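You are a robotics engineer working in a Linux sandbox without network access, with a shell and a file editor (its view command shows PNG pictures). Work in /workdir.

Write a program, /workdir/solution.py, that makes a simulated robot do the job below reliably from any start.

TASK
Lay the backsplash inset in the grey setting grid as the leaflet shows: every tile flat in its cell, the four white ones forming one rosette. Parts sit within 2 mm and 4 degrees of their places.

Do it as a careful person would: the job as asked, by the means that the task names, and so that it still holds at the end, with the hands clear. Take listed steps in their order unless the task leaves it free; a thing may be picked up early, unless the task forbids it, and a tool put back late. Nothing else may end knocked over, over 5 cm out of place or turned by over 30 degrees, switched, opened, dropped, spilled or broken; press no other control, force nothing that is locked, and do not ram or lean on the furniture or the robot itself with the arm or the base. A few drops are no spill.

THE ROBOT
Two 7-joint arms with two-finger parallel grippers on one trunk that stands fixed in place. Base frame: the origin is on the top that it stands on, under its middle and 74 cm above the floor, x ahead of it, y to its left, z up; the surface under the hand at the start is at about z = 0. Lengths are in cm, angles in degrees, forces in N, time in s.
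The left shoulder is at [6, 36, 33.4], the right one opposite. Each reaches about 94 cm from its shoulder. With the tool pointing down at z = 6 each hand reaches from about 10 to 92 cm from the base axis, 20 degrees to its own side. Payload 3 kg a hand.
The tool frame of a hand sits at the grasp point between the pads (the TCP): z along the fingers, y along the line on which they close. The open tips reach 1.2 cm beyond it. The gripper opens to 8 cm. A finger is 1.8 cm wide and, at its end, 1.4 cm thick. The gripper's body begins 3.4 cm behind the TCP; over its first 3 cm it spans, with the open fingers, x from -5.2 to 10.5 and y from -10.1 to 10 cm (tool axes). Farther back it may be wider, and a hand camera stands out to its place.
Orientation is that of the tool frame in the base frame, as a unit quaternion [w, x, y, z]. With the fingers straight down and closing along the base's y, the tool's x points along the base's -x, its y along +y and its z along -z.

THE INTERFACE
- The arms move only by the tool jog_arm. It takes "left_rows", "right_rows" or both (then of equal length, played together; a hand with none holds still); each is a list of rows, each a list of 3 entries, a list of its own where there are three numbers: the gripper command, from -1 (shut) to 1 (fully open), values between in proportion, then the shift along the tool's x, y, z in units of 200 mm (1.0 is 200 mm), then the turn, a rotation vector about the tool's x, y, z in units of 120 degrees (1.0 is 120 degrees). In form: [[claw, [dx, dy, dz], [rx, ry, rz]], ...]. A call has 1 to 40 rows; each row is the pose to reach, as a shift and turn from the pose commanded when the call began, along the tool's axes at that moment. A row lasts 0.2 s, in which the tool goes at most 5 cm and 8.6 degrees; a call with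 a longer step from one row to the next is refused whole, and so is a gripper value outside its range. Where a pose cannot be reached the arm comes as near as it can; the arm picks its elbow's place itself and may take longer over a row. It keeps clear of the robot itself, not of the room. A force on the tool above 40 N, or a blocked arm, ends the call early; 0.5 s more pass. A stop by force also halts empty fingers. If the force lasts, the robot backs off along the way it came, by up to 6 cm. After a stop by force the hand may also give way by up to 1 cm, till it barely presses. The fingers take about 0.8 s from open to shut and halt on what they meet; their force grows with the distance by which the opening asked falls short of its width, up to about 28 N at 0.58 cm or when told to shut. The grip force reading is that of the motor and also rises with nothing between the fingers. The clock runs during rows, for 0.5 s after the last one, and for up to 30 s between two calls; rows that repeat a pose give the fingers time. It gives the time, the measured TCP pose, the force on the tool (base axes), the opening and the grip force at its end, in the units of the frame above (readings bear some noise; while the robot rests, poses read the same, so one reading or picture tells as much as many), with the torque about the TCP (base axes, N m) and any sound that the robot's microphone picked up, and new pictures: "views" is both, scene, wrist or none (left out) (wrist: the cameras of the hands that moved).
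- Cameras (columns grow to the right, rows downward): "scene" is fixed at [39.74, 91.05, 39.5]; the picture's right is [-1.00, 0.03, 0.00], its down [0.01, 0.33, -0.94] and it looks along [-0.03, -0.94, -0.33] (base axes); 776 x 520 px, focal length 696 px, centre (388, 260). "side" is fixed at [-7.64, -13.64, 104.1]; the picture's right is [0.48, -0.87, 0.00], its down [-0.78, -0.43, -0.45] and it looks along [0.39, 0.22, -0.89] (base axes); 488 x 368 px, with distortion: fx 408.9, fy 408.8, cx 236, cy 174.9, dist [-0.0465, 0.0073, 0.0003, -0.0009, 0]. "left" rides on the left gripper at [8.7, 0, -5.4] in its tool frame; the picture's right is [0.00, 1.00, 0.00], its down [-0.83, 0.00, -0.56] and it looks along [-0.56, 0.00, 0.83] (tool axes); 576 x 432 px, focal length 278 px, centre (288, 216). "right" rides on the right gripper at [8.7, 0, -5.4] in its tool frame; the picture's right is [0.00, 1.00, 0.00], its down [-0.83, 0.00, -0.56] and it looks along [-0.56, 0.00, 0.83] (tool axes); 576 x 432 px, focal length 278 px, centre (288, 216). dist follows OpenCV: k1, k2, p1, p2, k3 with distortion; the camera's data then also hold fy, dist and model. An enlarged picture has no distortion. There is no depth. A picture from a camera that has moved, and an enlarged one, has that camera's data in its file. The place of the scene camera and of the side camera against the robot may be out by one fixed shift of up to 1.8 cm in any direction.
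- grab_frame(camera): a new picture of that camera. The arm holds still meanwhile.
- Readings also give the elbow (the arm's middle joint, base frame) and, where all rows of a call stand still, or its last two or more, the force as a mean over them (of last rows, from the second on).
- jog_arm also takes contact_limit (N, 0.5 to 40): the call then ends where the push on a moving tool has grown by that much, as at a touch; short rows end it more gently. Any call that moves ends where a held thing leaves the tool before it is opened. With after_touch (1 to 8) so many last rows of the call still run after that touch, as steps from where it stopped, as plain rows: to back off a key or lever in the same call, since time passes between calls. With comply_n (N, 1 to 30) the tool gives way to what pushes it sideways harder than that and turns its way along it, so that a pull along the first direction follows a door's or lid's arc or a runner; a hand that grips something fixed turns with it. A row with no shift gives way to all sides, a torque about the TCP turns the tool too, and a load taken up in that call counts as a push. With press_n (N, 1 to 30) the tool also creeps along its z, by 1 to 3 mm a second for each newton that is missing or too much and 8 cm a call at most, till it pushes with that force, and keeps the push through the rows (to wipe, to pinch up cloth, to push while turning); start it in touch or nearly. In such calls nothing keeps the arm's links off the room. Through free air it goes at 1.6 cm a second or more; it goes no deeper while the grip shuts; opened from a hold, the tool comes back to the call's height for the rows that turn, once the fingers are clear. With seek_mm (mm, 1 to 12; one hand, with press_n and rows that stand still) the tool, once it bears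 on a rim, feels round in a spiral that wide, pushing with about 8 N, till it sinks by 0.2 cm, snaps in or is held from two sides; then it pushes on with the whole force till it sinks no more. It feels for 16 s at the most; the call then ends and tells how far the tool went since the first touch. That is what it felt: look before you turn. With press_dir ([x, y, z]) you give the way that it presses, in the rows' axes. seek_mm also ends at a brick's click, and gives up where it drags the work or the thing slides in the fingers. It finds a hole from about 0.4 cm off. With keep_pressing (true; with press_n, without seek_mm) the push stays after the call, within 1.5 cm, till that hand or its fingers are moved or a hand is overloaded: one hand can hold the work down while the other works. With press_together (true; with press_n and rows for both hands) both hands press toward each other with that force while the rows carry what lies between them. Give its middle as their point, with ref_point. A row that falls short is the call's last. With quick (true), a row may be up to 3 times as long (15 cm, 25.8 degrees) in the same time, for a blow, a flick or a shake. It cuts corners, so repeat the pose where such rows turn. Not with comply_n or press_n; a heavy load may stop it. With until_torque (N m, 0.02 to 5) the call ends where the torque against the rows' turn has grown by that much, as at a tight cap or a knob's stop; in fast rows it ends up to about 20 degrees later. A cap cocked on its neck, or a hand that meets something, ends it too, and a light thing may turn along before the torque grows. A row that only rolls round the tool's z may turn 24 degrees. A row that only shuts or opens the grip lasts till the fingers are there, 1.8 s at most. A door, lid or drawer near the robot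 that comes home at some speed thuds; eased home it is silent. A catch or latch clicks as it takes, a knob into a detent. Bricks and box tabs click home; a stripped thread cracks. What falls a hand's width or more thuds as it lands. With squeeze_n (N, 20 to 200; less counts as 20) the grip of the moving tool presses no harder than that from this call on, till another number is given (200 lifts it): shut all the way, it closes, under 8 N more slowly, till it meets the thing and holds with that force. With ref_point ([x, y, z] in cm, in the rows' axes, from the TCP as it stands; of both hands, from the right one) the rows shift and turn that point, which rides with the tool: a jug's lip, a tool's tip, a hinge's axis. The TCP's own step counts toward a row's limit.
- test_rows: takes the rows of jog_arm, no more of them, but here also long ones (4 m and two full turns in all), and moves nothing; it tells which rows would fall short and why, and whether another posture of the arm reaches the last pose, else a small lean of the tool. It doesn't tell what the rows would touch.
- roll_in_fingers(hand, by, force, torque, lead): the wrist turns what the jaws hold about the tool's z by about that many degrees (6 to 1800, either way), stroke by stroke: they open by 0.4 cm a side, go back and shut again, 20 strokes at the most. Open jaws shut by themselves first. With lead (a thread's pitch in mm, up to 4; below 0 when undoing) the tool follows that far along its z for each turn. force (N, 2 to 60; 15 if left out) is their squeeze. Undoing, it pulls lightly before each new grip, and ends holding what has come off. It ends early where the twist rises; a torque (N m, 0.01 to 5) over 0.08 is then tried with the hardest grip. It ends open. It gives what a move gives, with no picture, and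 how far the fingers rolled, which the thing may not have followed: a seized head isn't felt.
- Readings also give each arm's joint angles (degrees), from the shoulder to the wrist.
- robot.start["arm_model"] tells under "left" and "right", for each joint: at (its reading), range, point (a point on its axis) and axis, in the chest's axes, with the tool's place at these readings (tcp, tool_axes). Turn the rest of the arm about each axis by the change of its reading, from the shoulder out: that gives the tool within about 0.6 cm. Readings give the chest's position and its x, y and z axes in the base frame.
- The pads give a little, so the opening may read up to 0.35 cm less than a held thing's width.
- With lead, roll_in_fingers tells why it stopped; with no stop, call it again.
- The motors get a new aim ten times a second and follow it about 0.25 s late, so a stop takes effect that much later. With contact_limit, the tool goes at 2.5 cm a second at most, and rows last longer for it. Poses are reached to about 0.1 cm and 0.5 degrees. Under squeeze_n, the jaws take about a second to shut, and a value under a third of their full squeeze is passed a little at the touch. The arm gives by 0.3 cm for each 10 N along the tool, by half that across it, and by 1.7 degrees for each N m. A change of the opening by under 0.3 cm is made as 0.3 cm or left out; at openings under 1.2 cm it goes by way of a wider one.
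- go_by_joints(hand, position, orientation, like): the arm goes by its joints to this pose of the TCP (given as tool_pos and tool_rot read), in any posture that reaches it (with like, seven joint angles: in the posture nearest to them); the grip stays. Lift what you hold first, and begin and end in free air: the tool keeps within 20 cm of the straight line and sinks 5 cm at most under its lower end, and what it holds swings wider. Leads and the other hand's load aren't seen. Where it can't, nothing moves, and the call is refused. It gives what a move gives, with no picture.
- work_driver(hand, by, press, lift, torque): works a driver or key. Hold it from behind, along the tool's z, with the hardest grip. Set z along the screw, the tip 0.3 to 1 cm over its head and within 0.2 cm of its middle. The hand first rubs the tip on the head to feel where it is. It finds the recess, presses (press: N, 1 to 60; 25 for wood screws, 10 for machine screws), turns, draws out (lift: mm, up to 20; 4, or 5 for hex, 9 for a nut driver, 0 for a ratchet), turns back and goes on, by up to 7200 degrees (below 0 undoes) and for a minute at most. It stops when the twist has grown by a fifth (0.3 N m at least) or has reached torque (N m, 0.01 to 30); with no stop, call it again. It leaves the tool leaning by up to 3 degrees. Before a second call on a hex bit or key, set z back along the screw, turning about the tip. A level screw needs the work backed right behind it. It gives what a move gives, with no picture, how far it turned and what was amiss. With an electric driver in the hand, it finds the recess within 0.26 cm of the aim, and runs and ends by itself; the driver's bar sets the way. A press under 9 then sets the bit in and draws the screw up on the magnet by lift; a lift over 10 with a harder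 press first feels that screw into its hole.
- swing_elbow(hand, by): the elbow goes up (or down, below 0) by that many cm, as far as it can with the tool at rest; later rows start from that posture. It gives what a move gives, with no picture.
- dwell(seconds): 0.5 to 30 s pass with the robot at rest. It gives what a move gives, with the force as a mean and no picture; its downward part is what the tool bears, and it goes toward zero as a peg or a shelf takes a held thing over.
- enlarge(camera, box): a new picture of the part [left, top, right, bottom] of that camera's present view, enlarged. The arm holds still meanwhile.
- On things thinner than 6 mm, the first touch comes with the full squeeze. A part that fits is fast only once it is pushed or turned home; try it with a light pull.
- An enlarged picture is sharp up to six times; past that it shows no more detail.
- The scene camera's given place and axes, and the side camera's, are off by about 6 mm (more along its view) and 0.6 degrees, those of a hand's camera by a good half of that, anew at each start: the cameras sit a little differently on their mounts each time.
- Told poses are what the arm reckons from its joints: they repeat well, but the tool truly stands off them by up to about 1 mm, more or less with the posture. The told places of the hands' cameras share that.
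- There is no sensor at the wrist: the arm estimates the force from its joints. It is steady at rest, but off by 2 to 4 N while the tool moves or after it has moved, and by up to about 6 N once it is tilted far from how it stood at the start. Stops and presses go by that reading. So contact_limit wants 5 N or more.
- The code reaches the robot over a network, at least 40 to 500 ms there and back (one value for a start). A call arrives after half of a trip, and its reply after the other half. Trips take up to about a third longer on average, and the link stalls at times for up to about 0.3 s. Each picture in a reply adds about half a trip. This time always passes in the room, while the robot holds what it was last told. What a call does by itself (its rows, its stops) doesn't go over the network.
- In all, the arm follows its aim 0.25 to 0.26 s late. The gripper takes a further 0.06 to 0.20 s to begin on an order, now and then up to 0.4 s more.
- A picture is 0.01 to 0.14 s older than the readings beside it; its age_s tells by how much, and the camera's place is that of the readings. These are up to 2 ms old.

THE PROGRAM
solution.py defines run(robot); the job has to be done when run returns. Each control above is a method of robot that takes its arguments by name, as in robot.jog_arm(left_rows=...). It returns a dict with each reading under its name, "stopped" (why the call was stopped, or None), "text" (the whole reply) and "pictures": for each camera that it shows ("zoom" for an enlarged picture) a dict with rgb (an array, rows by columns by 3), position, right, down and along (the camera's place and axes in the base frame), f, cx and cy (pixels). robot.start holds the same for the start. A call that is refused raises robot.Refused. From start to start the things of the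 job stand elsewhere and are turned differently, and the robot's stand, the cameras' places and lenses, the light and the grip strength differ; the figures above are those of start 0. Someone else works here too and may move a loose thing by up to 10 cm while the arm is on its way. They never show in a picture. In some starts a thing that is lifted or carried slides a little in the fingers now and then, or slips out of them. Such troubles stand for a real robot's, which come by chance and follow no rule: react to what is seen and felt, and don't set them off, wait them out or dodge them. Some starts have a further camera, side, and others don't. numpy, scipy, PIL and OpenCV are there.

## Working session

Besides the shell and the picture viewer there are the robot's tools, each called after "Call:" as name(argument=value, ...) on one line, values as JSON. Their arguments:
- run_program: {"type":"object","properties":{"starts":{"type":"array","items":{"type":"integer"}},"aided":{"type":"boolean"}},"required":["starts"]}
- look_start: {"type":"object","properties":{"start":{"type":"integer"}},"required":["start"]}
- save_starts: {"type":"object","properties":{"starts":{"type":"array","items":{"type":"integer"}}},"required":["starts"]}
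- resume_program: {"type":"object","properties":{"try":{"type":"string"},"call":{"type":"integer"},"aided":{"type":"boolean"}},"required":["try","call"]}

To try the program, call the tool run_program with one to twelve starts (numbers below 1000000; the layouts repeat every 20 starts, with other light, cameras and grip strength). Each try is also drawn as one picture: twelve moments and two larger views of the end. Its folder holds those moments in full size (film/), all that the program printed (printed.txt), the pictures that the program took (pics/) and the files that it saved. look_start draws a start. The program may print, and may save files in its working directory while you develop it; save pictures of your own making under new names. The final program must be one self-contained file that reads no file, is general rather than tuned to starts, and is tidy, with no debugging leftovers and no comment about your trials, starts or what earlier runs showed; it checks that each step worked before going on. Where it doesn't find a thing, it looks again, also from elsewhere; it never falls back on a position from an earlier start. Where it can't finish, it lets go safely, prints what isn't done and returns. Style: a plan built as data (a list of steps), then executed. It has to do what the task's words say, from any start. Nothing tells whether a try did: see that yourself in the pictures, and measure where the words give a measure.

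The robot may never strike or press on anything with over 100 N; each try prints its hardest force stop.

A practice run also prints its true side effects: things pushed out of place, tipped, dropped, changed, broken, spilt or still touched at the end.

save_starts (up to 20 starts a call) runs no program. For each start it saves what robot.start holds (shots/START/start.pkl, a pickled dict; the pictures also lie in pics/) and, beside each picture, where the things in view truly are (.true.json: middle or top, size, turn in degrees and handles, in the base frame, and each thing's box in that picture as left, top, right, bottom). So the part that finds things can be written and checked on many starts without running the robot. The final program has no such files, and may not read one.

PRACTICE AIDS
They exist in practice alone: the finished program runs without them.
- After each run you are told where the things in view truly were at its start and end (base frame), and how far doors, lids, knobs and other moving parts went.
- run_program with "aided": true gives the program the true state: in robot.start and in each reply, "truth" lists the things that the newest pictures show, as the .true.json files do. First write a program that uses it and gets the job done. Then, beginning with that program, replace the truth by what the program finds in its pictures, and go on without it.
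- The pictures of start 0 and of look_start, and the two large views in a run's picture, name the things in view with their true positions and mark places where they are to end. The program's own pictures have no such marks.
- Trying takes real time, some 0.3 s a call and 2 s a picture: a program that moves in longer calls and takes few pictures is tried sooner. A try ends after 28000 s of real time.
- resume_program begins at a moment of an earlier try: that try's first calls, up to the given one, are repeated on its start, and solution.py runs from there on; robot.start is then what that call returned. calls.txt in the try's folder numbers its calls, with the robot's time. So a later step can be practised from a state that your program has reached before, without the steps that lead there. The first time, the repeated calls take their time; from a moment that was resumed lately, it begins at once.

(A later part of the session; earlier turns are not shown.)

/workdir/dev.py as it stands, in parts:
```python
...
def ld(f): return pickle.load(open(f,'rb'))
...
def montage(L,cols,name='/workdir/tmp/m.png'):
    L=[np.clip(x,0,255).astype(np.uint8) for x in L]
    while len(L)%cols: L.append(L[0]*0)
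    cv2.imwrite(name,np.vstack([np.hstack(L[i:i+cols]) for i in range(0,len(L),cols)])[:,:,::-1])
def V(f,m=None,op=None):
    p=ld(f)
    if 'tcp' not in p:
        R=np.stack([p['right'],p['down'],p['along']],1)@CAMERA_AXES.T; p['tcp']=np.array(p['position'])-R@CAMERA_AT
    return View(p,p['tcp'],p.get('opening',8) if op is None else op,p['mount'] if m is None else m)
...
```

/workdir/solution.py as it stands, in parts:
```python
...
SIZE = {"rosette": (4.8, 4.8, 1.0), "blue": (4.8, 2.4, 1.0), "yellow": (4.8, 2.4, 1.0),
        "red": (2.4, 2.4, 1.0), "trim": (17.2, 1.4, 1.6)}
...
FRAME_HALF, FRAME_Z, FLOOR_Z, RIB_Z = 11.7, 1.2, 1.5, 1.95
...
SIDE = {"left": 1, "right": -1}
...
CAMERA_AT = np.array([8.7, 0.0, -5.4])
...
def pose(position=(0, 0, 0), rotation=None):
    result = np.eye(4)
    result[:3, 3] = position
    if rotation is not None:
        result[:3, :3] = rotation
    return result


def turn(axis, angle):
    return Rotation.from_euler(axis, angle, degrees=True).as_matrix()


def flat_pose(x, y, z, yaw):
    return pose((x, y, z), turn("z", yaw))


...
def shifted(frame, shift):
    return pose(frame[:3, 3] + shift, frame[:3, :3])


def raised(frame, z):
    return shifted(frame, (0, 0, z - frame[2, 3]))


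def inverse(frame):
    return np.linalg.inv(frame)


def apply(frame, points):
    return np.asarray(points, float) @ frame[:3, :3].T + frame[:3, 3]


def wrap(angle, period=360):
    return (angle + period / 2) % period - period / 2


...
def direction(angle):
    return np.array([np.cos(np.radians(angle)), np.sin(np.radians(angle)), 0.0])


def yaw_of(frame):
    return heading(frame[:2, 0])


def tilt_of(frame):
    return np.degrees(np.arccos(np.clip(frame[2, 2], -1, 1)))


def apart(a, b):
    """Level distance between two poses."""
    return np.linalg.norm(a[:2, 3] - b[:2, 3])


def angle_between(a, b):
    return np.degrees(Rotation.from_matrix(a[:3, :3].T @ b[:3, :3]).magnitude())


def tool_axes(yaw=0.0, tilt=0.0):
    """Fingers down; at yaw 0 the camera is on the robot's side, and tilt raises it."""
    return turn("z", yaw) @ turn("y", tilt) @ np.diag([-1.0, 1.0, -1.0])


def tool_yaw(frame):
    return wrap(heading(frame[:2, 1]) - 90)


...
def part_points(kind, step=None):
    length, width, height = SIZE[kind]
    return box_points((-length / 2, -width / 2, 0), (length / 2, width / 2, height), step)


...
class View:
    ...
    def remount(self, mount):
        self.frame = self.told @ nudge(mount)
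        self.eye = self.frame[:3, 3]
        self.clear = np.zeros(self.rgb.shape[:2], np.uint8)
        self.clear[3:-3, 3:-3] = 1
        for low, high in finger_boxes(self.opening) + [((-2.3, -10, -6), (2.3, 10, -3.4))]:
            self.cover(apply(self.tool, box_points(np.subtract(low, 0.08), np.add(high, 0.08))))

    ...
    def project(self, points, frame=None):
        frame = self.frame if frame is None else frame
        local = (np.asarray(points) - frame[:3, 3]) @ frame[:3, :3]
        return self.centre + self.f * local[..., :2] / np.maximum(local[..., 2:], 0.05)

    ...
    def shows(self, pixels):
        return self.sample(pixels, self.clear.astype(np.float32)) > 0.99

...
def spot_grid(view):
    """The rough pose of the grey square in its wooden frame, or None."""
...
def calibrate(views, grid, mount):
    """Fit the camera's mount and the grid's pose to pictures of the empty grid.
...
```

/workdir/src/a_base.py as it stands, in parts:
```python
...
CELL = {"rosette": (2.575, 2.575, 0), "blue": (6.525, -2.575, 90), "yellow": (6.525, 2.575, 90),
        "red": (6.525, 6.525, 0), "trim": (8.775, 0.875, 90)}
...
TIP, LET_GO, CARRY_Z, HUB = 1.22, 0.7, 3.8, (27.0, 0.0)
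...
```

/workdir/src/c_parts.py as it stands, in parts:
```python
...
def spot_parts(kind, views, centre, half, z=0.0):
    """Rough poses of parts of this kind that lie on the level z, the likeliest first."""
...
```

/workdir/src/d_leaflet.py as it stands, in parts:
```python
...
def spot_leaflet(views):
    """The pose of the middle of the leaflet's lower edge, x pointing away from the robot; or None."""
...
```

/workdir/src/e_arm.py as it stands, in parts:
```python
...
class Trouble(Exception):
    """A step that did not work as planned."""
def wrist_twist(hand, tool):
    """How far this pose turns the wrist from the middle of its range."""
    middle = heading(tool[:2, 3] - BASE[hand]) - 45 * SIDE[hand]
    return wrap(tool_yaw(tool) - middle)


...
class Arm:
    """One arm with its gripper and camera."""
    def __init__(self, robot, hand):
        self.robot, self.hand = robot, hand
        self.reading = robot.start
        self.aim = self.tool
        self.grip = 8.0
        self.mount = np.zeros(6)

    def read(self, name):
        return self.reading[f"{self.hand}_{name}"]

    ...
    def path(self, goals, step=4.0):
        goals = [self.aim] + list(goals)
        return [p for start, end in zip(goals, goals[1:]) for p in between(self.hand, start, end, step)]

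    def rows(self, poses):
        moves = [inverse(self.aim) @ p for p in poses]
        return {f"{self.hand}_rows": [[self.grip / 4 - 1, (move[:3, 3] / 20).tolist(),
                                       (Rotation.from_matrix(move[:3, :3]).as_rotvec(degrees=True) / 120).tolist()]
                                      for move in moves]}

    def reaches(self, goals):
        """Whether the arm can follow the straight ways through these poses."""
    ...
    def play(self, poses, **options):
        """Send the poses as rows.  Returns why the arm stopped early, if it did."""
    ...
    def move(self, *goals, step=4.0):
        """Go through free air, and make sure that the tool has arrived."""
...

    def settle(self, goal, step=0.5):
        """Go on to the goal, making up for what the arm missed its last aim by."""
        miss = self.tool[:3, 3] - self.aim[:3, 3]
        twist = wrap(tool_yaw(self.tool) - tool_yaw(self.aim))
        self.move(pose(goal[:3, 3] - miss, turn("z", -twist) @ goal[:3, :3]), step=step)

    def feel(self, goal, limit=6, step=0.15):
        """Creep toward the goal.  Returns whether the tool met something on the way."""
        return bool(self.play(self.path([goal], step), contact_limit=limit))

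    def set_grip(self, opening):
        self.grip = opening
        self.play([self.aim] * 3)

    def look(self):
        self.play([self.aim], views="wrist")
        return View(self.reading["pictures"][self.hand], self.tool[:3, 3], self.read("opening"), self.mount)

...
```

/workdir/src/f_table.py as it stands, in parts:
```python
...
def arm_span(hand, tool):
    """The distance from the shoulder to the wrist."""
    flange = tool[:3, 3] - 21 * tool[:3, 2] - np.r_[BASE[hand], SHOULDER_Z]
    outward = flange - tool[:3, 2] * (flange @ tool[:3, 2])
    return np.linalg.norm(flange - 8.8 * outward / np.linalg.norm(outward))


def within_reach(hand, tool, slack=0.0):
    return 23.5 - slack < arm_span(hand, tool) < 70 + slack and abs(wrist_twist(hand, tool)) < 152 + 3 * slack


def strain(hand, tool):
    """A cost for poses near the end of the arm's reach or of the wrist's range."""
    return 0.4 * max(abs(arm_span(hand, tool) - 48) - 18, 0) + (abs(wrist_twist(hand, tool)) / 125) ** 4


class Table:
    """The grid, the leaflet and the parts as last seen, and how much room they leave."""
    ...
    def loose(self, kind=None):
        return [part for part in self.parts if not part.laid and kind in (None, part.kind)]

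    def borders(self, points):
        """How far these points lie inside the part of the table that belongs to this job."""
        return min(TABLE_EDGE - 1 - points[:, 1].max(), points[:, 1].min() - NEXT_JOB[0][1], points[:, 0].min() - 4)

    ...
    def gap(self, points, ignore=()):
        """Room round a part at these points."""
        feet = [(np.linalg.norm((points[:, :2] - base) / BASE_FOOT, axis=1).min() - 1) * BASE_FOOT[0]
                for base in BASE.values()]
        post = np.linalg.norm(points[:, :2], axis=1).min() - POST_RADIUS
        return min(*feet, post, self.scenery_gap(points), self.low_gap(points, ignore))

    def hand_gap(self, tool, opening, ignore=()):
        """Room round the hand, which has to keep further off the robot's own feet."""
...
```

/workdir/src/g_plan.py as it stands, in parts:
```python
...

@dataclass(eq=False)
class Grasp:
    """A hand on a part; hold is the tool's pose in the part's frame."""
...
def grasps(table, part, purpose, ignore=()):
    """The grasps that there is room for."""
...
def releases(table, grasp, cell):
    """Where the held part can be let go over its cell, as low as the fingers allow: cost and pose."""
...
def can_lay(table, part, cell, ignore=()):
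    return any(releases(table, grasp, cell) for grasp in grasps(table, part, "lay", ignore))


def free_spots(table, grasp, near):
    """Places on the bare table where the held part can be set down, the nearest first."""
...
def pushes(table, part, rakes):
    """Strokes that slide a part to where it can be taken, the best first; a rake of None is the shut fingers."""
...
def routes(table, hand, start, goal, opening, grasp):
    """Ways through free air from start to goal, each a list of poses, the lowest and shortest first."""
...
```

```bash
cd /workdir && python3 - <<'E'
s=open('/workdir/src/f_table.py').read()
s=s.replace('''    def borders(self''','''    def missing(self, kind):
        return 4 - sum(part.kind == kind for part in self.parts)

    def update(self, views, centre, half):
        """Find the loose parts in this patch of the table anew."""
        def in_sight(part):
            points = apply(part.frame, part_points(part.kind, 1.5))
            return np.all(np.abs(points[:, :2] - centre) < half) and np.any(
                [view.shows(view.project(points)) for view in views], 0).all()

        self.parts = [part for part in self.parts if part.laid or not in_sight(part)]
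        for kind in SIZE:
            for rough in spot_parts(kind, views, centre, half) if self.missing(kind) else ():
                frame, share = fit_part(kind, rough, views, FLAT)
                core = apply(frame, part_points(kind, 0.6) * (0.8, 0.4, 0) + (0, 0, 0.5))
                if self.missing(kind) and share > 0.3 and self.gap(core) > 0 and self.borders(core) > -4:
                    self.parts.append(Part(kind, frame))

    def borders(self''')
open('/workdir/src/f_table.py','w').write(s)
s=open('/workdir/src/c_parts.py').read()
s=s.replace('''@dataclass(eq=False)
class Part:''','''FLAT = (0.5, 0.5, 0.01, 0.01, 0.01, 8)


@dataclass(eq=False)
class Part:''')
open('/workdir/src/c_parts.py','w').write(s)
s=open('/workdir/src/e_arm.py').read()
s=s.replace('''    def settle(self, goal, step=0.5):
        """Go on to the goal, making up for what the arm missed its last aim by."""
        miss = self.tool[:3, 3] - self.aim[:3, 3]
        twist = wrap(tool_yaw(self.tool) - tool_yaw(self.aim))
        self.move(pose(goal[:3, 3] - miss, turn("z", -twist) @ goal[:3, :3]), step=step)

    def feel(self, goal, limit=6, step=0.15):
        """Creep toward the goal.  Returns whether the tool met something on the way."""
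        return bool(self.play(self.path([goal], step), contact_limit=limit))
''','''    def feel(self, goal, limit=7, step=0.3):
        """Creep toward the goal.  Returns whether the tool met something on the way."""
        return bool(self.play(self.path([goal], step), contact_limit=limit))

    def settle(self, goal):
        """Creep on to the goal, making up for what the arm missed its last aim by."""
        miss = self.tool[:3, 3] - self.aim[:3, 3]
        twist = wrap(tool_yaw(self.tool) - tool_yaw(self.aim))
        return self.feel(pose(goal[:3, 3] - miss, turn("z", -twist) @ goal[:3, :3]), step=0.2)
''')
s=s.replace('''        self.mount = np.zeros(6)
''','''        self.mount = np.zeros(6)
        self.grid = None
''')
open('/workdir/src/e_arm.py','w').write(s)
s=open('/workdir/src/g_plan.py').read()
s+='''

def eye_pose(eye, yaw, tilt):
    """The tool's pose that puts the camera at this point."""
    return pose(eye, tool_axes(yaw, tilt)) @ pose(-CAMERA_AT)


def viewpoints(hand, now, point, distance, slant):
    """Poses that show a point from this distance, at about this slant from above; the handiest first."""
    options = []
    for actual, yaw in itertools.product((0, 18, 35, 50), range(0, 360, 30)):
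        eye = point + distance * (turn("z", yaw) @ turn("y", -actual))[:, 2]
        tool = eye_pose(eye, yaw, max(19 - actual, 0))
        if within_reach(hand, tool):
            twist = abs(wrist_twist(hand, tool) - wrist_twist(hand, now))
            options.append((abs(actual - slant) / 5 + twist / 60 + strain(hand, tool), tool))
    return [tool for _, tool in sorted(options, key=lambda option: option[0])]
'''
open('/workdir/src/g_plan.py','w').write(s)
E
cat > src/h_job.py <<'E'

# ---------------------------------------------------------------- the job

# Camera places (for the right hand; the left one's are mirrored), with the hand's yaw and tilt.
OVERVIEWS = (((32, 3, 34), 0, 28), ((24, 3, 36), 0, 0))
SIDE_VIEWS = (((36, 26, 36), 0, 12), ((30, 22, 32), 0, 34), ((24, 12, 28), -50, 34))
# The hand's yaw, and how far behind and above the grid's middle the camera is.
GRID_VIEWS = ((0, 10, 13), (90, 10, 13), (180, 7, 19))
WHOLE_TABLE = (np.array((30, 1)), np.array((29, 43)))


class Job:
    def __init__(self, robot):
        self.arms = {hand: Arm(robot, hand) for hand in SIDE}
        self.arm = None
        self.table = Table()
        self.held = None
        self.held_picture = None
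        self.seen = []
        self.failed = []
        self.placed = {}

    # Getting about.

    def parking(self, hand):
        return pose((40, 52 * SIDE[hand], 48), tool_axes())

    def raise_hands(self):
        for arm in self.arms.values():
            up = shifted(arm.aim, (-2, 0, 6))
            arm.move(up, raised(up, max(up[2, 3], 38)), self.parking(arm.hand))

    def park(self):
        if self.arm:
            self.travel(pose((32, 12 * SIDE[self.arm.hand], 34), tool_axes()), 8.0)
            self.arm.move(self.parking(self.arm.hand))
            self.arm = None

    def use(self, hand):
        """Make this hand the working one, with the other out of its way."""
        if self.arm is not self.arms[hand]:
            self.park()
            self.arm = self.arms[hand]
            self.arm.move(pose((32, 12 * SIDE[hand], 34), tool_axes()))

    def way_to(self, goal, opening, then=()):
        """A way to the goal that is clear, and that the arm can follow on through the further poses."""
        ways = routes(self.table, self.arm.hand, self.arm.aim, goal, opening, self.held)
        return next((way for way in itertools.islice(ways, 3) if self.arm.reaches(way + list(then))), None)

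    def travel(self, goal, opening=None):
        way = self.way_to(goal, self.held.width if self.held else opening)
        if not way:
            raise Trouble(f"the {self.arm.hand} arm has no free way to {goal[:3, 3].round()}")
        if not self.held:
            self.arm.grip = opening
        self.arm.move(*way)

    # Looking.

    def look_from(self, places):
        side = -SIDE[self.arm.hand]
        views = []
        for (x, y, z), yaw, tilt in places:
            self.arm.grip = 8.0
            self.arm.move(eye_pose((x, y * side, z), yaw * side, tilt))
            views.append(self.arm.look())
        return views

    def look_at(self, point, distance, slant=0):
        for tool in viewpoints(self.arm.hand, self.arm.aim, point, distance, slant)[:12]:
            way = self.way_to(tool, 8.0)
            if way:
                self.arm.grip = 8.0
                self.arm.move(*way)
                return self.arm.look()
        raise Trouble(f"the {self.arm.hand} arm cannot look at {point.round()}")

    def get_bearings(self, hand):
        """Find the grid and the leaflet, and set this hand's camera right by the grid's ribs."""
        self.use(hand)
        arm, table = self.arm, self.table
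        views = self.look_from(OVERVIEWS + SIDE_VIEWS)
        for view in views:
            grid = spot_grid(view)
            if grid is not None:
                grid, arm.mount, share = calibrate([view], grid, np.zeros(6))
                if share > 0.5:
                    break
        else:
            raise Trouble("the setting grid is not to be seen")
        for view in views:
            view.remount(arm.mount)
        leaflet = spot_leaflet(views[:3])
        if leaflet is None and table.leaflet is None:
            raise Trouble("the leaflet is not to be seen")
        table.grid, table.leaflet = grid, table.leaflet if leaflet is None else leaflet
        close = []
        for yaw, behind, above in GRID_VIEWS:
            yaw *= -SIDE[hand]
            self.travel(eye_pose(grid[:3, 3] - behind * direction(yaw) + (0, 0, above), yaw, 0), 8.0)
            close.append(arm.look())
        arm.grid, arm.mount, share = calibrate(views + close, grid, arm.mount)
        if share < 0.6:
            raise Trouble("the grid's ribs cannot be made out")
        table.grid = arm.grid
        self.seen += views[:1] + views[2:]

    def take_stock(self):
        """Find all loose parts, in the pictures at hand or else in new ones."""
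        if not self.seen:
            for hand in sorted(SIDE, key=lambda hand: self.arms[hand] is not self.arm):
                self.use(hand)
                self.travel(pose((32, 0, 30), tool_axes()), 8.0)
                self.seen += self.look_from(OVERVIEWS[:1] + SIDE_VIEWS)
        views, self.seen = self.seen, []
        self.table.parts = [part for part in self.table.parts if part.laid]
        self.table.update(views, *WHOLE_TABLE)

    def look_round(self, point):
        """Find the parts near this point anew, and look further if any are missing."""
        views = []
        for distance, slant in ((30, 0), (28, 35)):
            views.append(self.look_at(np.r_[point[:2], 1], distance, slant))
            self.table.update(views, point[:2], 21)
            if not any(map(self.table.missing, SIZE)):
                return
        self.take_stock()

    # Handling.

    def pick(self, grasp):
        """Check that the part still lies there, take it, and measure how it sits in the fingers."""
        arm, part = self.arm, grasp.part
        self.travel(shifted(grasp.tool, (0, 0, 5)), grasp.opening)
        frame, share = fit_part(part.kind, part.frame, [arm.look()], FLAT)
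        if share < 0.35 or apart(frame, part.frame) > 0.7 or angle_between(frame, part.frame) > 8:
            raise Trouble(f"the {part.kind} part is not where it was seen")
        part.frame = flat_pose(*frame[:2, 3], part.frame[2, 3], yaw_of(frame))
        if self.table.hand_gap(grasp.tool, grasp.opening, [part]) < 0.02:
            raise Trouble(f"there is no room to take the {part.kind} part")
        arm.move(shifted(grasp.tool, (0, 0, 2.2)), step=2)
        if arm.feel(grasp.tool):
            raise Trouble(f"the fingers met something on the way to the {part.kind} part")
        arm.set_grip(0)
        if abs(arm.read("opening") + 0.12 - grasp.width) > 0.15:
            raise Trouble(f"the fingers closed to {arm.read('opening')} cm on the {part.kind} part")
        self.held, self.held_picture = grasp, arm.look()
        grasp.hold = measure_hold(grasp, self.held_picture)
        arm.move(shifted(arm.aim, (0, 0, 2)), step=1)

    def put(self, frame):
        """Carry the held part to this pose and let go."""
        arm, grasp = self.arm, self.held
        self.travel(raised(frame, max(CARRY_Z, frame[2, 3] + 1.5)) @ grasp.hold)
        self.check_hold()
        goal = frame @ grasp.hold
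        arm.move(shifted(goal, (0, 0, 1.1)), step=1)
        if not arm.settle(shifted(goal, (0, 0, 0.55))):
            arm.settle(goal)
        self.let_go()

    def check_hold(self):
        if abs(self.arm.read("opening") + 0.12 - self.held.width) > 0.15:
            raise Trouble(f"the {self.held.part.kind} part is no longer held properly")
        self.arm.look()

    def let_go(self):
        arm, grasp = self.arm, self.held
        frame = arm.tool @ inverse(grasp.hold)
        grasp.part.frame, self.held = flat_pose(*frame[:2, 3], 0, yaw_of(frame)), None
        arm.set_grip(grasp.width + LET_GO)
        arm.move(shifted(arm.aim, (0, 0, 4)), step=2)

    def can_move(self, grasp, frame):
        """Whether the arm can go and take this grasp, and carry the part on to the frame."""
        goal = frame @ grasp.hold
        carry = next(routes(self.table, grasp.hand, grasp.tool, goal, grasp.width, grasp), None)
        if not carry:
            return False
        self.use(grasp.hand)
        return bool(self.way_to(shifted(grasp.tool, (0, 0, 5)), grasp.opening, [grasp.tool] + carry))

    def reluctance(self, hand, tool):
        """A cost for changing hands, and for poses that have failed before."""
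        tried = sum(apart(tool, failed) < 1 and angle_between(tool, failed) < 10 for failed in self.failed)
        return 3 * (self.arms[hand] is not self.arm) + 6 * tried

    # Laying.

    def cell(self, hand, kind, quarter):
        x, y, yaw = CELL[kind]
        return self.arms[hand].grid @ flat_pose(0, 0, 0, 90 * quarter) @ flat_pose(x, y, FLOOR_Z, yaw)

    def carry_in(self, kind, quarter):
        """Bring the handiest part of this kind into the cell.  Returns it, or None if none can be taken."""
        options, known = [], {}
        for part in self.table.loose(kind):
            for grasp in grasps(self.table, part, "lay") if part.frame[2, 3] < 0.3 else ():
                key = (grasp.hand, grasp.hold.tobytes())
                if key not in known:
                    known[key] = releases(self.table, grasp, self.cell(grasp.hand, kind, quarter))[:3]
                options += [(grasp.cost + cost + self.reluctance(grasp.hand, grasp.tool), grasp, frame)
                            for cost, frame in known[key]]
        for _, grasp, frame in sorted(options, key=lambda option: option[0])[:16]:
            if self.can_move(grasp, frame):
                self.failed.append(grasp.tool)
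                self.pick(grasp)
                self.put(frame)
                return grasp.part
        return None

    def shift(self, part, cell):
        """Move a part that cannot be laid from where it is to a place where it can."""
        options = sorted(grasps(self.table, part, "shift"),
                         key=lambda grasp: grasp.cost + self.reluctance(grasp.hand, grasp.tool))
        for grasp in options[:10]:
            spots = (spot for spot in free_spots(self.table, grasp, part.frame)
                     if apart(spot, part.frame) > 1 and can_lay(self.table, Part(part.kind, spot), cell, [part]))
            for spot in itertools.islice(spots, 2):
                if self.can_move(grasp, spot):
                    self.failed.append(grasp.tool)
                    self.pick(grasp)
                    self.put(shifted(spot, (0, 0, 0.1)))
                    return True
        return False

    def slide(self, part):
        """Push a part that the fingers cannot get round into the open, with them or with a trim."""
        rakes = {}
        for trim in self.table.loose("trim") if part.kind != "trim" else ():
            for rake in grasps(self.table, trim, "rake"):
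                rake.cost += self.reluctance(rake.hand, rake.tool)
                key = (rake.hand, round(rake.hold[2, 0], 2), rake.hold[0, 3] * rake.hold[1, 1] > 0)
                rakes[key] = min(rake, rakes.get(key, rake), key=lambda grasp: grasp.cost)
        for push in itertools.islice(pushes(self.table, part, [None, *rakes.values()]), 25):
            above = shifted(push.start, (0, 0, 3))
            if any(np.allclose(push.start, failed, atol=0.5) for failed in self.failed):
                continue
            self.use(push.hand)
            if push.rake:
                carry = next(routes(self.table, push.hand, push.rake.tool, above, push.rake.width, push.rake), None)
                if not carry or not self.way_to(shifted(push.rake.tool, (0, 0, 5)), push.rake.opening,
                                                [push.rake.tool, *carry, push.start, push.finish]):
                    continue
                self.pick(push.rake)
            elif not self.way_to(above, 0, [push.start, push.finish]):
                continue
            self.failed.append(push.start)
            self.stroke(push)
            part.frame = push.result
            self.set_aside()
            self.look_round(part.frame[:3, 3])
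            return True
        return False

    def stroke(self, push):
        arm = self.arm
        self.travel(shifted(push.start, (0, 0, 3)), 0)
        if not arm.feel(push.start):
            arm.feel(push.finish, limit=12, step=0.5)
        back = push.start[:3, 3] - push.finish[:3, 3]
        arm.move(shifted(arm.aim, 0.4 * back / np.linalg.norm(back) + (0, 0, 0.4)), shifted(arm.aim, (0, 0, 4)), step=1)

    def set_aside(self):
        """Set down whatever is held, on a free place near where it came from."""
        if self.held:
            for spot in itertools.islice(free_spots(self.table, self.held, self.held.part.frame), 20):
                if self.way_to(spot @ self.held.hold, self.held.width):
                    return self.put(shifted(spot, (0, 0, 0.1)))
            raise Trouble("there is no free place to set the part down")

    def lay(self, kind, quarter):
        for _ in range(8):
            try:
                cell = self.cell("right", kind, quarter)
                part = self.carry_in(kind, quarter)
                if part:
                    part.frame, part.laid = cell, True
                    self.placed[kind, quarter] = part
                    self.check_seat(kind, quarter)
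                    return
                parts = self.table.loose(kind)
                if not any(self.shift(part, cell) for part in parts) and not any(map(self.slide, parts)):
                    self.take_stock()
            except Trouble as trouble:
                print(f"{kind} {quarter + 1}: {trouble}")
                self.recover()
        raise Trouble("too many tries")

    def check_seat(self, kind, quarter):
        cell = self.cell(self.arm.hand, kind, quarter)
        self.arm.grip = 8.0
        self.arm.move(shifted(self.arm.aim, (0, 0, 3)))
        self.arm.look()
        self.look_at(cell[:3, 3] + (0, 0, 1), 17 if kind != "trim" else 20)

    def recover(self):
        arm = self.arm
        point = arm.tool[:3, 3]
        if self.held and arm.read("opening") < 0.8:
            self.table.parts.remove(self.held.part)
            self.held = None
        if self.held:
            self.set_aside()
        else:
            if arm.grip == 0 and arm.read("opening") > 0.5:
                arm.set_grip(min(arm.read("opening") + 1, 8))
            arm.move(shifted(arm.aim, (0, 0, 4)), step=2)
        self.look_round(point)


def measure_hold(grasp, view):
    """The tool's pose in the frame of a part that the fingers have just squared and centred."""
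    square = view.tool @ inverse(grasp.hold)
    along = direction(tool_yaw(view.tool))
    square = flat_pose(*square[:2, 3], grasp.part.frame[2, 3], yaw_of(square))
    square = shifted(square, along * ((grasp.part.frame - square)[:3, 3] @ along))
    spread = np.r_[np.maximum(0.3 * np.abs(along @ square[:3, :3]), 0.01), 0.01, 0.01, 0.01]
    frame, share = fit_part(grasp.part.kind, square, [view], spread, (0.25, 0.12, 0.08))
    return inverse(frame if share > 0.3 else square) @ view.tool


@dataclass
class Step:
    name: str
    action: object
    arguments: tuple = ()


def build_plan():
    plan = [Step("raise the hands", Job.raise_hands)]
    plan += [Step(f"find the grid with the {hand} hand", Job.get_bearings, (hand,)) for hand in ("left", "right")]
    plan += [Step("find the parts", Job.take_stock)]
    plan += [Step(f"lay {kind} {quarter + 1}", Job.lay, (kind, quarter)) for kind in SIZE for quarter in range(4)]
    return plan + [Step("clear the hands", Job.park)]


def run(robot):
    job, plan = Job(robot), build_plan()
    for done, step in enumerate(plan):
        try:
            step.action(job, *step.arguments)
        except (Trouble, robot.Refused) as trouble:
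            print(f"Cannot {step.name}: {trouble}.")
            print("Not done:", ", ".join(step.name for step in plan[done:]))
            return
    print("The inset is laid.")
E
cat > hooks.py <<'E'


# ---- development hooks
import pickle, inspect, time
np.set_printoptions(precision=3, suppress=True, linewidth=200)
_N = [0]; _JOB = [None]; _LOG = open('log.txt', 'w')
def log(*a): print(*a, file=_LOG, flush=True)
_init = Job.__init__
def _jinit(self, robot): _init(self, robot); _JOB[0] = self
Job.__init__ = _jinit
def _save(arm, v, label):
    j = _JOB[0]; _N[0] += 1
    pic = dict(rgb=v.rgb.astype(np.uint8), f=v.f, cx=v.centre[0], cy=v.centre[1], position=v.told[:3, 3], right=v.told[:3, 0], down=v.told[:3, 1],
               along=v.told[:3, 2], opening=v.opening, tcp=v.tool[:3, 3], mount=arm.mount, grid=arm.grid, hand=arm.hand, step=_STEP[0],
               truth=arm.reading.get('truth'), held=j.held and (j.held.part.kind, j.held.hold, j.held.part.frame),
               parts=[(p.kind, p.frame, p.laid) for p in j.table.parts], leaflet=j.table.leaflet)
    pickle.dump(pic, open(f'v{_N[0]:03d}_{label}.pkl', 'wb')); log(f'  pic {_N[0]} {label}')
_look = Arm.look
def _alook(self):
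    v = _look(self); st = inspect.stack()
    _save(self, v, next(s.function for s in st[1:] if s.function not in ('look_at', 'w', '<listcomp>', '<genexpr>'))); return v
Arm.look = _alook
_play = Arm.play
def _aplay(self, poses, **o):
    r = _play(self, poses, **o)
    if r or o.get('contact_limit') or 'sound' in self.reading['text'] or 'thud' in self.reading['text']:
        log(f"  play t={self.reading['t']} {inspect.stack()[2].function} goal {poses[-1][:3,3]} at {self.tool[:3,3]} F {self.read('ft_force')} op {self.read('opening')} stop: {r}")
    if r: log('   ', self.reading['text'][:400].replace('\n', ' | '))
    return r
Arm.play = _aplay
_reaches = Arm.reaches
def _areaches(self, goals):
    r = _reaches(self, goals)
    if not r:
        poses = self.path(goals); keep = np.unique(np.round(np.linspace(len(poses) - 1, 0, 40)).astype(int))
        try: t = self.robot.test_rows(**self.rows([poses[i] for i in keep]))['text']
        except self.robot.Refused as e: t = str(e)
        log('  unreachable', self.hand, [(g[:3, 3].round().tolist(), round(wrist_twist(self.hand, g)), round(arm_span(self.hand, g))) for g in goals], len(keep), t[:300].replace('\n', ' | '))
    return r
Arm.reaches = _areaches
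_fit = fit_part
def fit_part(kind, frame, views, *a, **k):
    f, s = _fit(kind, frame, views, *a, **k); d = inverse(frame) @ f
    who = inspect.stack()[1].function
    if who != 'update': log(f'  fit {who} {kind} at {f[:3,3]} d {d[:3,3]} rot {Rotation.from_matrix(d[:3,:3]).as_rotvec(degrees=True)} share {s:.2f}')
    return f, s
_STEP = [None]
def _trace(name):
    f = getattr(Job, name)
    def w(self, *a, **k):
        if name == 'lay': _STEP[0] = a
        t = max(arm.reading['t'] for arm in self.arms.values())
        def show(x):
            if isinstance(x, Grasp): return f'{x.hand} {x.part.kind} {x.part.frame[:3,3]} yaw {tool_yaw(x.tool):.0f} hold {x.hold[:3,3]} tilt {180-tilt_of(x.hold):.0f} w {x.width} op {x.opening:.1f}'
            if isinstance(x, Part): return f'{x.kind} {x.frame[:3,3]}'
            if isinstance(x, Push): return f'{x.hand} rake {bool(x.rake)} {x.start[:3,3]} -> {x.finish[:3,3]} result {x.result[:2,3]}'
            if isinstance(x, np.ndarray) and x.shape == (4, 4): return f'{x[:3,3]} yaw {yaw_of(x):.1f} tilt {tilt_of(x):.1f}'
            return str(x)
        log(f'{t:.0f}s {name}', *map(show, a))
        try: return f(self, *a, **k)
        except Trouble as e: log(f'  TROUBLE in {name}: {e}'); raise
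        finally:
            if name in ('take_stock', 'look_round'): log('  parts', [(p.kind[:3], p.frame[:3, 3].round(1).tolist()) for p in self.table.loose()], 'missing', {k: self.table.missing(k) for k in SIZE if self.table.missing(k)})
    setattr(Job, name, w)
for _n in ('lay', 'pick', 'put', 'shift', 'slide', 'stroke', 'recover', 'take_stock', 'look_round', 'get_bearings', 'nudge_in', 'inspect', 'set_aside'):
    if hasattr(Job, _n): _trace(_n)
E
cat > build.sh <<'E'
#!/bin/bash
cd /workdir; cat src/*.py "$@" > solution.py; python3 -c "import ast;ast.parse(open('solution.py').read())"; python3 -m pyflakes solution.py 2>/dev/null; wc -l solution.py
E
chmod +x build.sh; ./build.sh hooks.py
```

```text
1377 solution.py
```

Call:
run_program(starts=[1], aided=true)

```text
start 1: the program ran to its end; ended at 108 s after 57 calls; force stops 0; side effects: none; picture: runs/017_start1/film.png
truly, at the start (base frame, cm): rosette tile middle [14.5, 10.9, 0.5], turned 26.0 degrees; blue border tile middle [13.7, -3.8, 0.5], turned -30.0 degrees; yellow border tile middle [24.4, -19.3, 0.5], turned -3.0 degrees; red corner tile middle [21.7, 35.7, 0.5], turned -114.0 degrees; green pencil trim middle [43.1, 29.5, 0.8], turned -86.0 degrees; rosette tile middle [21.2, 28.4, 0.5], turned -59.0 degrees; blue border tile middle [16.2, -19.0, 0.5], turned 4.0 degrees; yellow border tile middle [22.3, -27.2, 0.5], turned -13.0 degrees; red corner tile middle [28.0, 38.0, 0.5], turned -90.0 degrees; green pencil trim middle [48.5, 29.9, 0.8], turned -89.0 degrees; rosette tile middle [32.8, 20.5, 0.5], turned 179.0 degrees; blue border tile middle [21.0, -12.6, 0.5], turned -6.0 degrees; yellow border tile middle [30.3, -14.4, 0.5], turned 18.0 degrees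; red corner tile middle [32.0, 38.2, 0.5], turned -95.0 degrees; green pencil trim middle [40.6, -19.8, 0.8], turned -78.0 degrees; rosette tile middle [31.6, 29.5, 0.5], turned -93.0 degrees
truly, at the end (base frame, cm): rosette tile middle [14.5, 10.9, 0.5], turned 26.0 degrees; blue border tile middle [13.7, -3.8, 0.5], turned -30.0 degrees; yellow border tile middle [24.4, -19.3, 0.5], turned -3.0 degrees; red corner tile middle [21.7, 35.7, 0.5], turned -114.0 degrees; green pencil trim middle [43.1, 29.5, 0.8], turned -86.0 degrees; rosette tile middle [21.2, 28.4, 0.5], turned -59.0 degrees; blue border tile middle [16.2, -19.0, 0.5], turned 4.0 degrees; yellow border tile middle [22.3, -27.2, 0.5], turned -13.0 degrees; red corner tile middle [28.0, 38.0, 0.5], turned -90.0 degrees; green pencil trim middle [48.5, 29.9, 0.8], turned -89.0 degrees; rosette tile middle [32.8, 20.5, 0.5], turned 179.0 degrees; blue border tile middle [21.0, -12.6, 0.5], turned -6.0 degrees; yellow border tile middle [30.3, -14.4, 0.5], turned 18.0 degrees; red corner tile middle [32.0, 38.2, 0.5], turned -95.0 degrees; green pencil trim middle [40.6, -19.8, 0.8], turned -78.0 degrees; rosette tile middle [31.6, 29.6, 0.5], turned -92.0 degrees
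rosette 1: the right arm stopped: stopped in row 2 (right hand): the held thing left the tool; the commanded pose is now the measured one
Cannot lay rosette 1: the rosette part is no longer held properly.
Not done: lay rosette 1, lay rosette 2, lay rosette 3, lay rosette 4, lay blue 1, lay blue 2, lay blue 3, lay blue 4, lay yellow 1, lay yellow 2, lay yellow 3, lay yellow 4, lay red 1, lay red 2, lay red 3, lay red 4, lay trim 1, lay trim 2, lay trim 3, lay trim 4, clear the hands
```

```bash
cd /workdir; ls runs/017_start1 runs/017_start1/pics | head -70 | tr '\n' ' '; cut -c1-330 runs/017_start1/log.txt; tail -22 runs/017_start1/calls.txt | tr '\n' ';'
```

```text
runs/017_start1: calls.txt film film.png log.txt pics printed.txt solution.py v001_look_from.pkl v002_look_from.pkl v003_look_from.pkl v004_look_from.pkl v005_look_from.pkl v006_get_bearings.pkl v007_get_bearings.pkl v008_get_bearings.pkl v009_look_from.pkl v010_look_from.pkl v011_look_from.pkl v012_look_from.pkl v013_look_from.pkl v014_get_bearings.pkl v015_get_bearings.pkl v016_get_bearings.pkl v017_pick.pkl v018_pick.pkl  runs/017_start1/pics: 000_left.json 000_left.png 000_right.json 000_right.png 000_scene.json 000_scene.png 000_side.json 000_side.png 006_left.json 006_left.png 009_left.json 009_left.png 012_left.json 012_left.png 014_left.json 014_left.png 017_left.json 017_left.png 021_left.json 021_left.png 024_left.json 024_left.png 028_left.json 028_left.png 037_right.json 037_right.png 039_right.json 039_right.png 042_right.json 042_right.png 044_right.json 044_right.png 047_right.json 047_right.png 051_right.json 051_right.png 055_right.json 055_right.png 058_right.json 058_right.png 064_right.json 064_right.png 7s get_bearings left
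  pic 1 look_from
  pic 2 look_from
  pic 3 look_from
  pic 4 look_from
  pic 5 look_from
  pic 6 get_bearings
  pic 7 get_bearings
  pic 8 get_bearings
42s get_bearings right
  pic 9 look_from
  pic 10 look_from
  pic 11 look_from
  pic 12 look_from
  pic 13 look_from
  pic 14 get_bearings
  pic 15 get_bearings
  pic 16 get_bearings
86s take_stock
  parts [('ros', [32.8, 20.5, 0.0]), ('ros', [14.5, 11.0, 0.0]), ('ros', [21.1, 28.4, 0.0]), ('ros', [31.6, 29.6, 0.0]), ('blu', [33.4, -28.0, -0.0]), ('blu', [16.2, -19.0, -0.0]), ('blu', [13.7, -3.7, -0.0]), ('blu', [21.0, -12.6, -0.0]), ('yel', [24.3, -19.3, 0.0]), ('yel', [22.3, -27.2, -0.0]), ('yel', [31.3, -21.6, 0.0]), ('
86s lay rosette 0
86s pick right rosette [31.606 29.577  0.   ] yaw 177 hold [0.   0.   1.72] tilt 0 w 4.8 op 6.1
  pic 17 pick
  fit pick rosette at [31.579 29.535  0.001] d [0.025 0.043 0.   ] rot [-0.     0.     0.007] share 1.00
  play t=101.4 pick goal [31.579 29.535  1.72 ] at [31.67 29.61  1.71] F [2.8, -0.2, 0.5] op 6.11 stop: None
  pic 18 pick
  fit measure_hold rosette at [31.497 29.618  0.003] d [0.086 0.002 0.002] rot [-0. -0. -0.] share 1.00
  play t=105.6 pick goal [31.579 29.535  3.72 ] at [31.66 29.57  3.73] F [1.3, -0.3, -1.0] op 2.01 stop: stopped in row 2 (right hand): the held thing left the tool; the commanded pose is now the measured one
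    t: 105.6 | left_tool_pos: [40.0, 51.99, 47.96] | left_tool_rot: [0.001, -0.001, 1.0, -0.001] | left_ft_force: [-0.2, -0.8, 0.0] | left_torque: [0.28, -0.1, -0.06] | left_opening: 7.99 | left_gripper_force: 0.0 | left_joint angles: [-121.4, 66.5, 134.4, 124.5, -43.4, 107.5, 20.5] | left_elbow: [-2.89, 61.79, 51.29] | right_to
  TROUBLE in pick: the right arm stopped: stopped in row 2 (right hand): the held thing left the tool; the commanded pose is now the measured one
106s recover
106s set_aside
106s put [31.579 29.535  0.1  ] yaw 177.3 tilt 0.0
  TROUBLE in put: the rosette part is no longer held properly
  TROUBLE in set_aside: the rosette part is no longer held properly
  TROUBLE in recover: the rosette part is no longer held properly
  TROUBLE in lay: the rosette part is no longer held properly
36 70.3 s jog_arm;37 72.3 s test_rows;38 75.6 s jog_arm;39 76.5 s jog_arm;40 76.9 s test_rows;41 80.4 s jog_arm;42 81.4 s jog_arm;43 81.7 s test_rows;44 85.3 s jog_arm;45 86.3 s jog_arm;46 93.7 s test_rows;47 93.9 s test_rows;48 96.7 s jog_arm;49 97.7 s jog_arm;50 98.9 s jog_arm;51 101.4 s jog_arm;52 103.1 s jog_arm;53 104.0 s jog_arm;54 105.6 s jog_arm;55 106.0 s test_rows;56 106.3 s test_rows;57 107.7 s jog_arm;
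```

```bash
cd /workdir && python3 - <<'E'
exec(open('dev.py').read())
montage([V(f'runs/017_start1/v0{n}_pick.pkl').rgb for n in (17,18)],2)
print(ld('runs/017_start1/v018_pick.pkl')['opening'], ld('runs/017_start1/v018_pick.pkl')['tcp'])
E
```

```text
4.69 [31.69 29.61  1.73]
```

View /workdir/tmp/m.png

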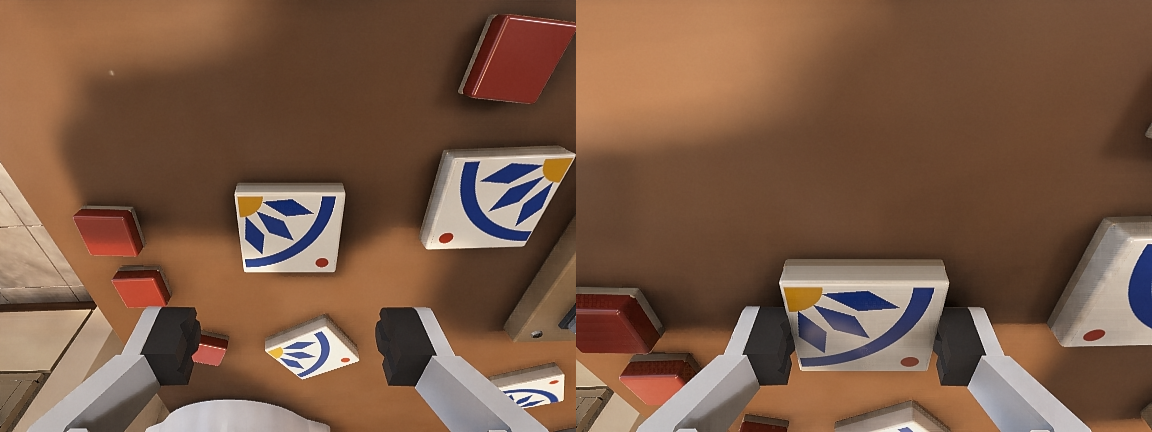

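```bash
cd /workdir && python3 - <<'E'
s=open('/workdir/src/h_job.py').read()
s=s.replace('''        if self.held and arm.read("opening") < 0.8:
''','''        arm.play([arm.aim] * 3)
        if self.held and arm.read("opening") < 0.8:
''')
open('/workdir/src/h_job.py','w').write(s)
s=open('hooks.py').read()
s=s.replace("    if r: log('   ', self.reading['text'][:400].replace('\\n', ' | '))\n","    for l in self.reading['text'].split('\\n'):\n        if l and not l.startswith(('t:','left_','right_','chest','pic','stopped')) and 'camera' not in l: log('    text', l[:200])\n")
s=s.replace("op {self.read('opening')} stop","op {self.read('opening')} q {np.round(self.read('joint angles')).astype(int).tolist()} stop")
open('hooks.py','w').write(s)
E
./build.sh hooks.py
```

```text
1379 solution.py
```

Call:
run_program(starts=[1,3], aided=true)

```text
start 1: the program ran to its end; ended at 1053 s after 853 calls; force stops 0; side effects: none; picture: runs/018_start1/film.png
truly, at the start (base frame, cm): rosette tile middle [14.5, 10.9, 0.5], turned 26.0 degrees; blue border tile middle [13.7, -3.8, 0.5], turned -30.0 degrees; yellow border tile middle [24.4, -19.3, 0.5], turned -3.0 degrees; red corner tile middle [21.7, 35.7, 0.5], turned -114.0 degrees; green pencil trim middle [43.1, 29.5, 0.8], turned -86.0 degrees; rosette tile middle [21.2, 28.4, 0.5], turned -59.0 degrees; blue border tile middle [16.2, -19.0, 0.5], turned 4.0 degrees; yellow border tile middle [22.3, -27.2, 0.5], turned -13.0 degrees; red corner tile middle [28.0, 38.0, 0.5], turned -90.0 degrees; green pencil trim middle [48.5, 29.9, 0.8], turned -89.0 degrees; rosette tile middle [32.8, 20.5, 0.5], turned 179.0 degrees; blue border tile middle [21.0, -12.6, 0.5], turned -6.0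 degrees; yellow border tile middle [30.3, -14.4, 0.5], turned 18.0 degrees; red corner tile middle [32.0, 38.2, 0.5], turned -95.0 degrees; green pencil trim middle [40.6, -19.8, 0.8], turned -78.0 degrees; rosette tile middle [31.6, 29.5, 0.5], turned -93.0 degrees
truly, at the end (base frame, cm): rosette tile middle [31.6, 1.2, 2.0], turned -90.0 degrees; blue border tile middle [31.6, -2.8, 2.0], turned 0.0 degrees; yellow border tile middle [27.7, 1.2, 2.0], turned 90.0 degrees; red corner tile middle [40.7, -2.8, 2.0], turned -180.0 degrees; green pencil trim middle [25.4, 2.6, 2.5], turned -90.0 degrees; rosette tile middle [36.8, 1.2, 2.0], turned 0.0 degrees; blue border tile middle [27.7, 6.4, 2.0], turned -90.0 degrees; yellow border tile middle [36.8, -2.7, 2.0], turned 0.0 degrees; red corner tile middle [27.6, 10.3, 2.0], turned -1.0 degrees; green pencil trim middle [35.4, -5.0, 2.5], turned 0.0 degrees; rosette tile middle [31.6, 6.4, 2.0], turned -180.0 degrees; blue border tile middle [36.8, 10.4, 2.0], turned 0.0 degrees; yellow border tile middle [40.7, 6.3, 2.0], turned 90.0 degrees; red corner tile middle [27.7, -2.7, 2.0], turned -90.0 degrees; green pencil trim middle [33.3, 12.5, 2.3], turned 0.0 degrees; rosette tile middle [36.7, 6.4, 2.0], turned 90.0 degrees
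rosette 3: the right arm stopped: stopped in row 1 (right hand): the held thing left the tool; the commanded pose is now the measured one
rosette 3: there is no room to take the rosette part
rosette 3: there is no room to take the rosette part
rosette 4: the fingers closed to 0.0 cm on the rosette part
yellow 2: the left arm has no free way to [32. 10.  6.]
yellow 2: the left arm has no free way to [32. 10.  6.]
trim 2: the right arm stopped: stopped in row 2 (right hand): the held thing left the tool; the commanded pose is now the measured one
The inset is laid.

start 3: the program ran to its end; ended at 622 s after 393 calls; force stops 0; side effects: none; picture: runs/018_start3/film.png
truly, at the start (base frame, cm): rosette tile middle [16.3, 10.6, 0.5], turned 28.0 degrees; blue border tile middle [18.0, -9.0, 0.5], turned -2.0 degrees; yellow border tile middle [19.9, -14.1, 0.5], turned -15.0 degrees; red corner tile middle [21.4, 36.9, 0.5], turned -67.0 degrees; green pencil trim middle [43.5, 27.7, 0.8], turned -83.0 degrees; rosette tile middle [23.7, 24.2, 0.5], turned -85.0 degrees; blue border tile middle [25.3, -23.6, 0.5], turned -14.0 degrees; yellow border tile middle [35.2, -36.0, 0.5], turned 2.0 degrees; red corner tile middle [29.8, 35.1, 0.5], turned -88.0 degrees; green pencil trim middle [49.0, 30.0, 0.8], turned -96.0 degrees; rosette tile middle [32.0, 22.3, 0.5], turned -172.0 degrees; blue border tile middle [32.9, -18.4, 0.5], turned -1.0 degrees; yellow border tile middle [32.1, -11.9, 0.5], turned 18.0 degrees; red corner tile middle [24.4, 29.9, 0.5], turned -69.0 degrees; green pencil trim middle [40.5, -21.7, 0.8], turned -85.0 degrees; rosette tile middle [35.3, 30.1, 0.5], turned -95.0 degrees
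truly, at the end (base frame, cm): rosette tile middle [31.7, 6.4, 2.0], turned -180.0 degrees; blue border tile middle [18.0, -9.0, 0.5], turned -2.0 degrees; yellow border tile middle [19.9, -14.1, 0.5], turned -15.0 degrees; red corner tile middle [21.4, 36.9, 0.5], turned -67.0 degrees; green pencil trim middle [43.5, 27.7, 0.8], turned -83.0 degrees; rosette tile middle [31.5, 2.2, 2.6], turned -87.0 degrees; blue border tile middle [25.3, -23.6, 0.5], turned -14.0 degrees; yellow border tile middle [35.2, -36.0, 0.5], turned 2.0 degrees; red corner tile middle [29.8, 35.1, 0.5], turned -88.0 degrees; green pencil trim middle [49.0, 30.0, 0.8], turned -96.0 degrees; rosette tile middle [36.7, 6.4, 2.0], turned 90.0 degrees; blue border tile middle [32.9, -18.4, 0.5], turned -1.0 degrees; yellow border tile middle [32.1, -11.9, 0.5], turned 18.0 degrees; red corner tile middle [24.4, 29.9, 0.5], turned -69.0 degrees; green pencil trim middle [40.5, -21.7, 0.8], turned -85.0 degrees; rosette tile middle [31.8, 0.0, 3.0], turned -90.0 degrees
rosette 3: the right arm stopped: stopped in row 9 (right hand): the held thing left the tool; the commanded pose is now the measured one
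rosette 3: the rosette part is not where it was seen
Cannot lay rosette 4: too many tries.
Not done: lay rosette 4, lay blue 1, lay blue 2, lay blue 3, lay blue 4, lay yellow 1, lay yellow 2, lay yellow 3, lay yellow 4, lay red 1, lay red 2, lay red 3, lay red 4, lay trim 1, lay trim 2, lay trim 3, lay trim 4, clear the hands
```

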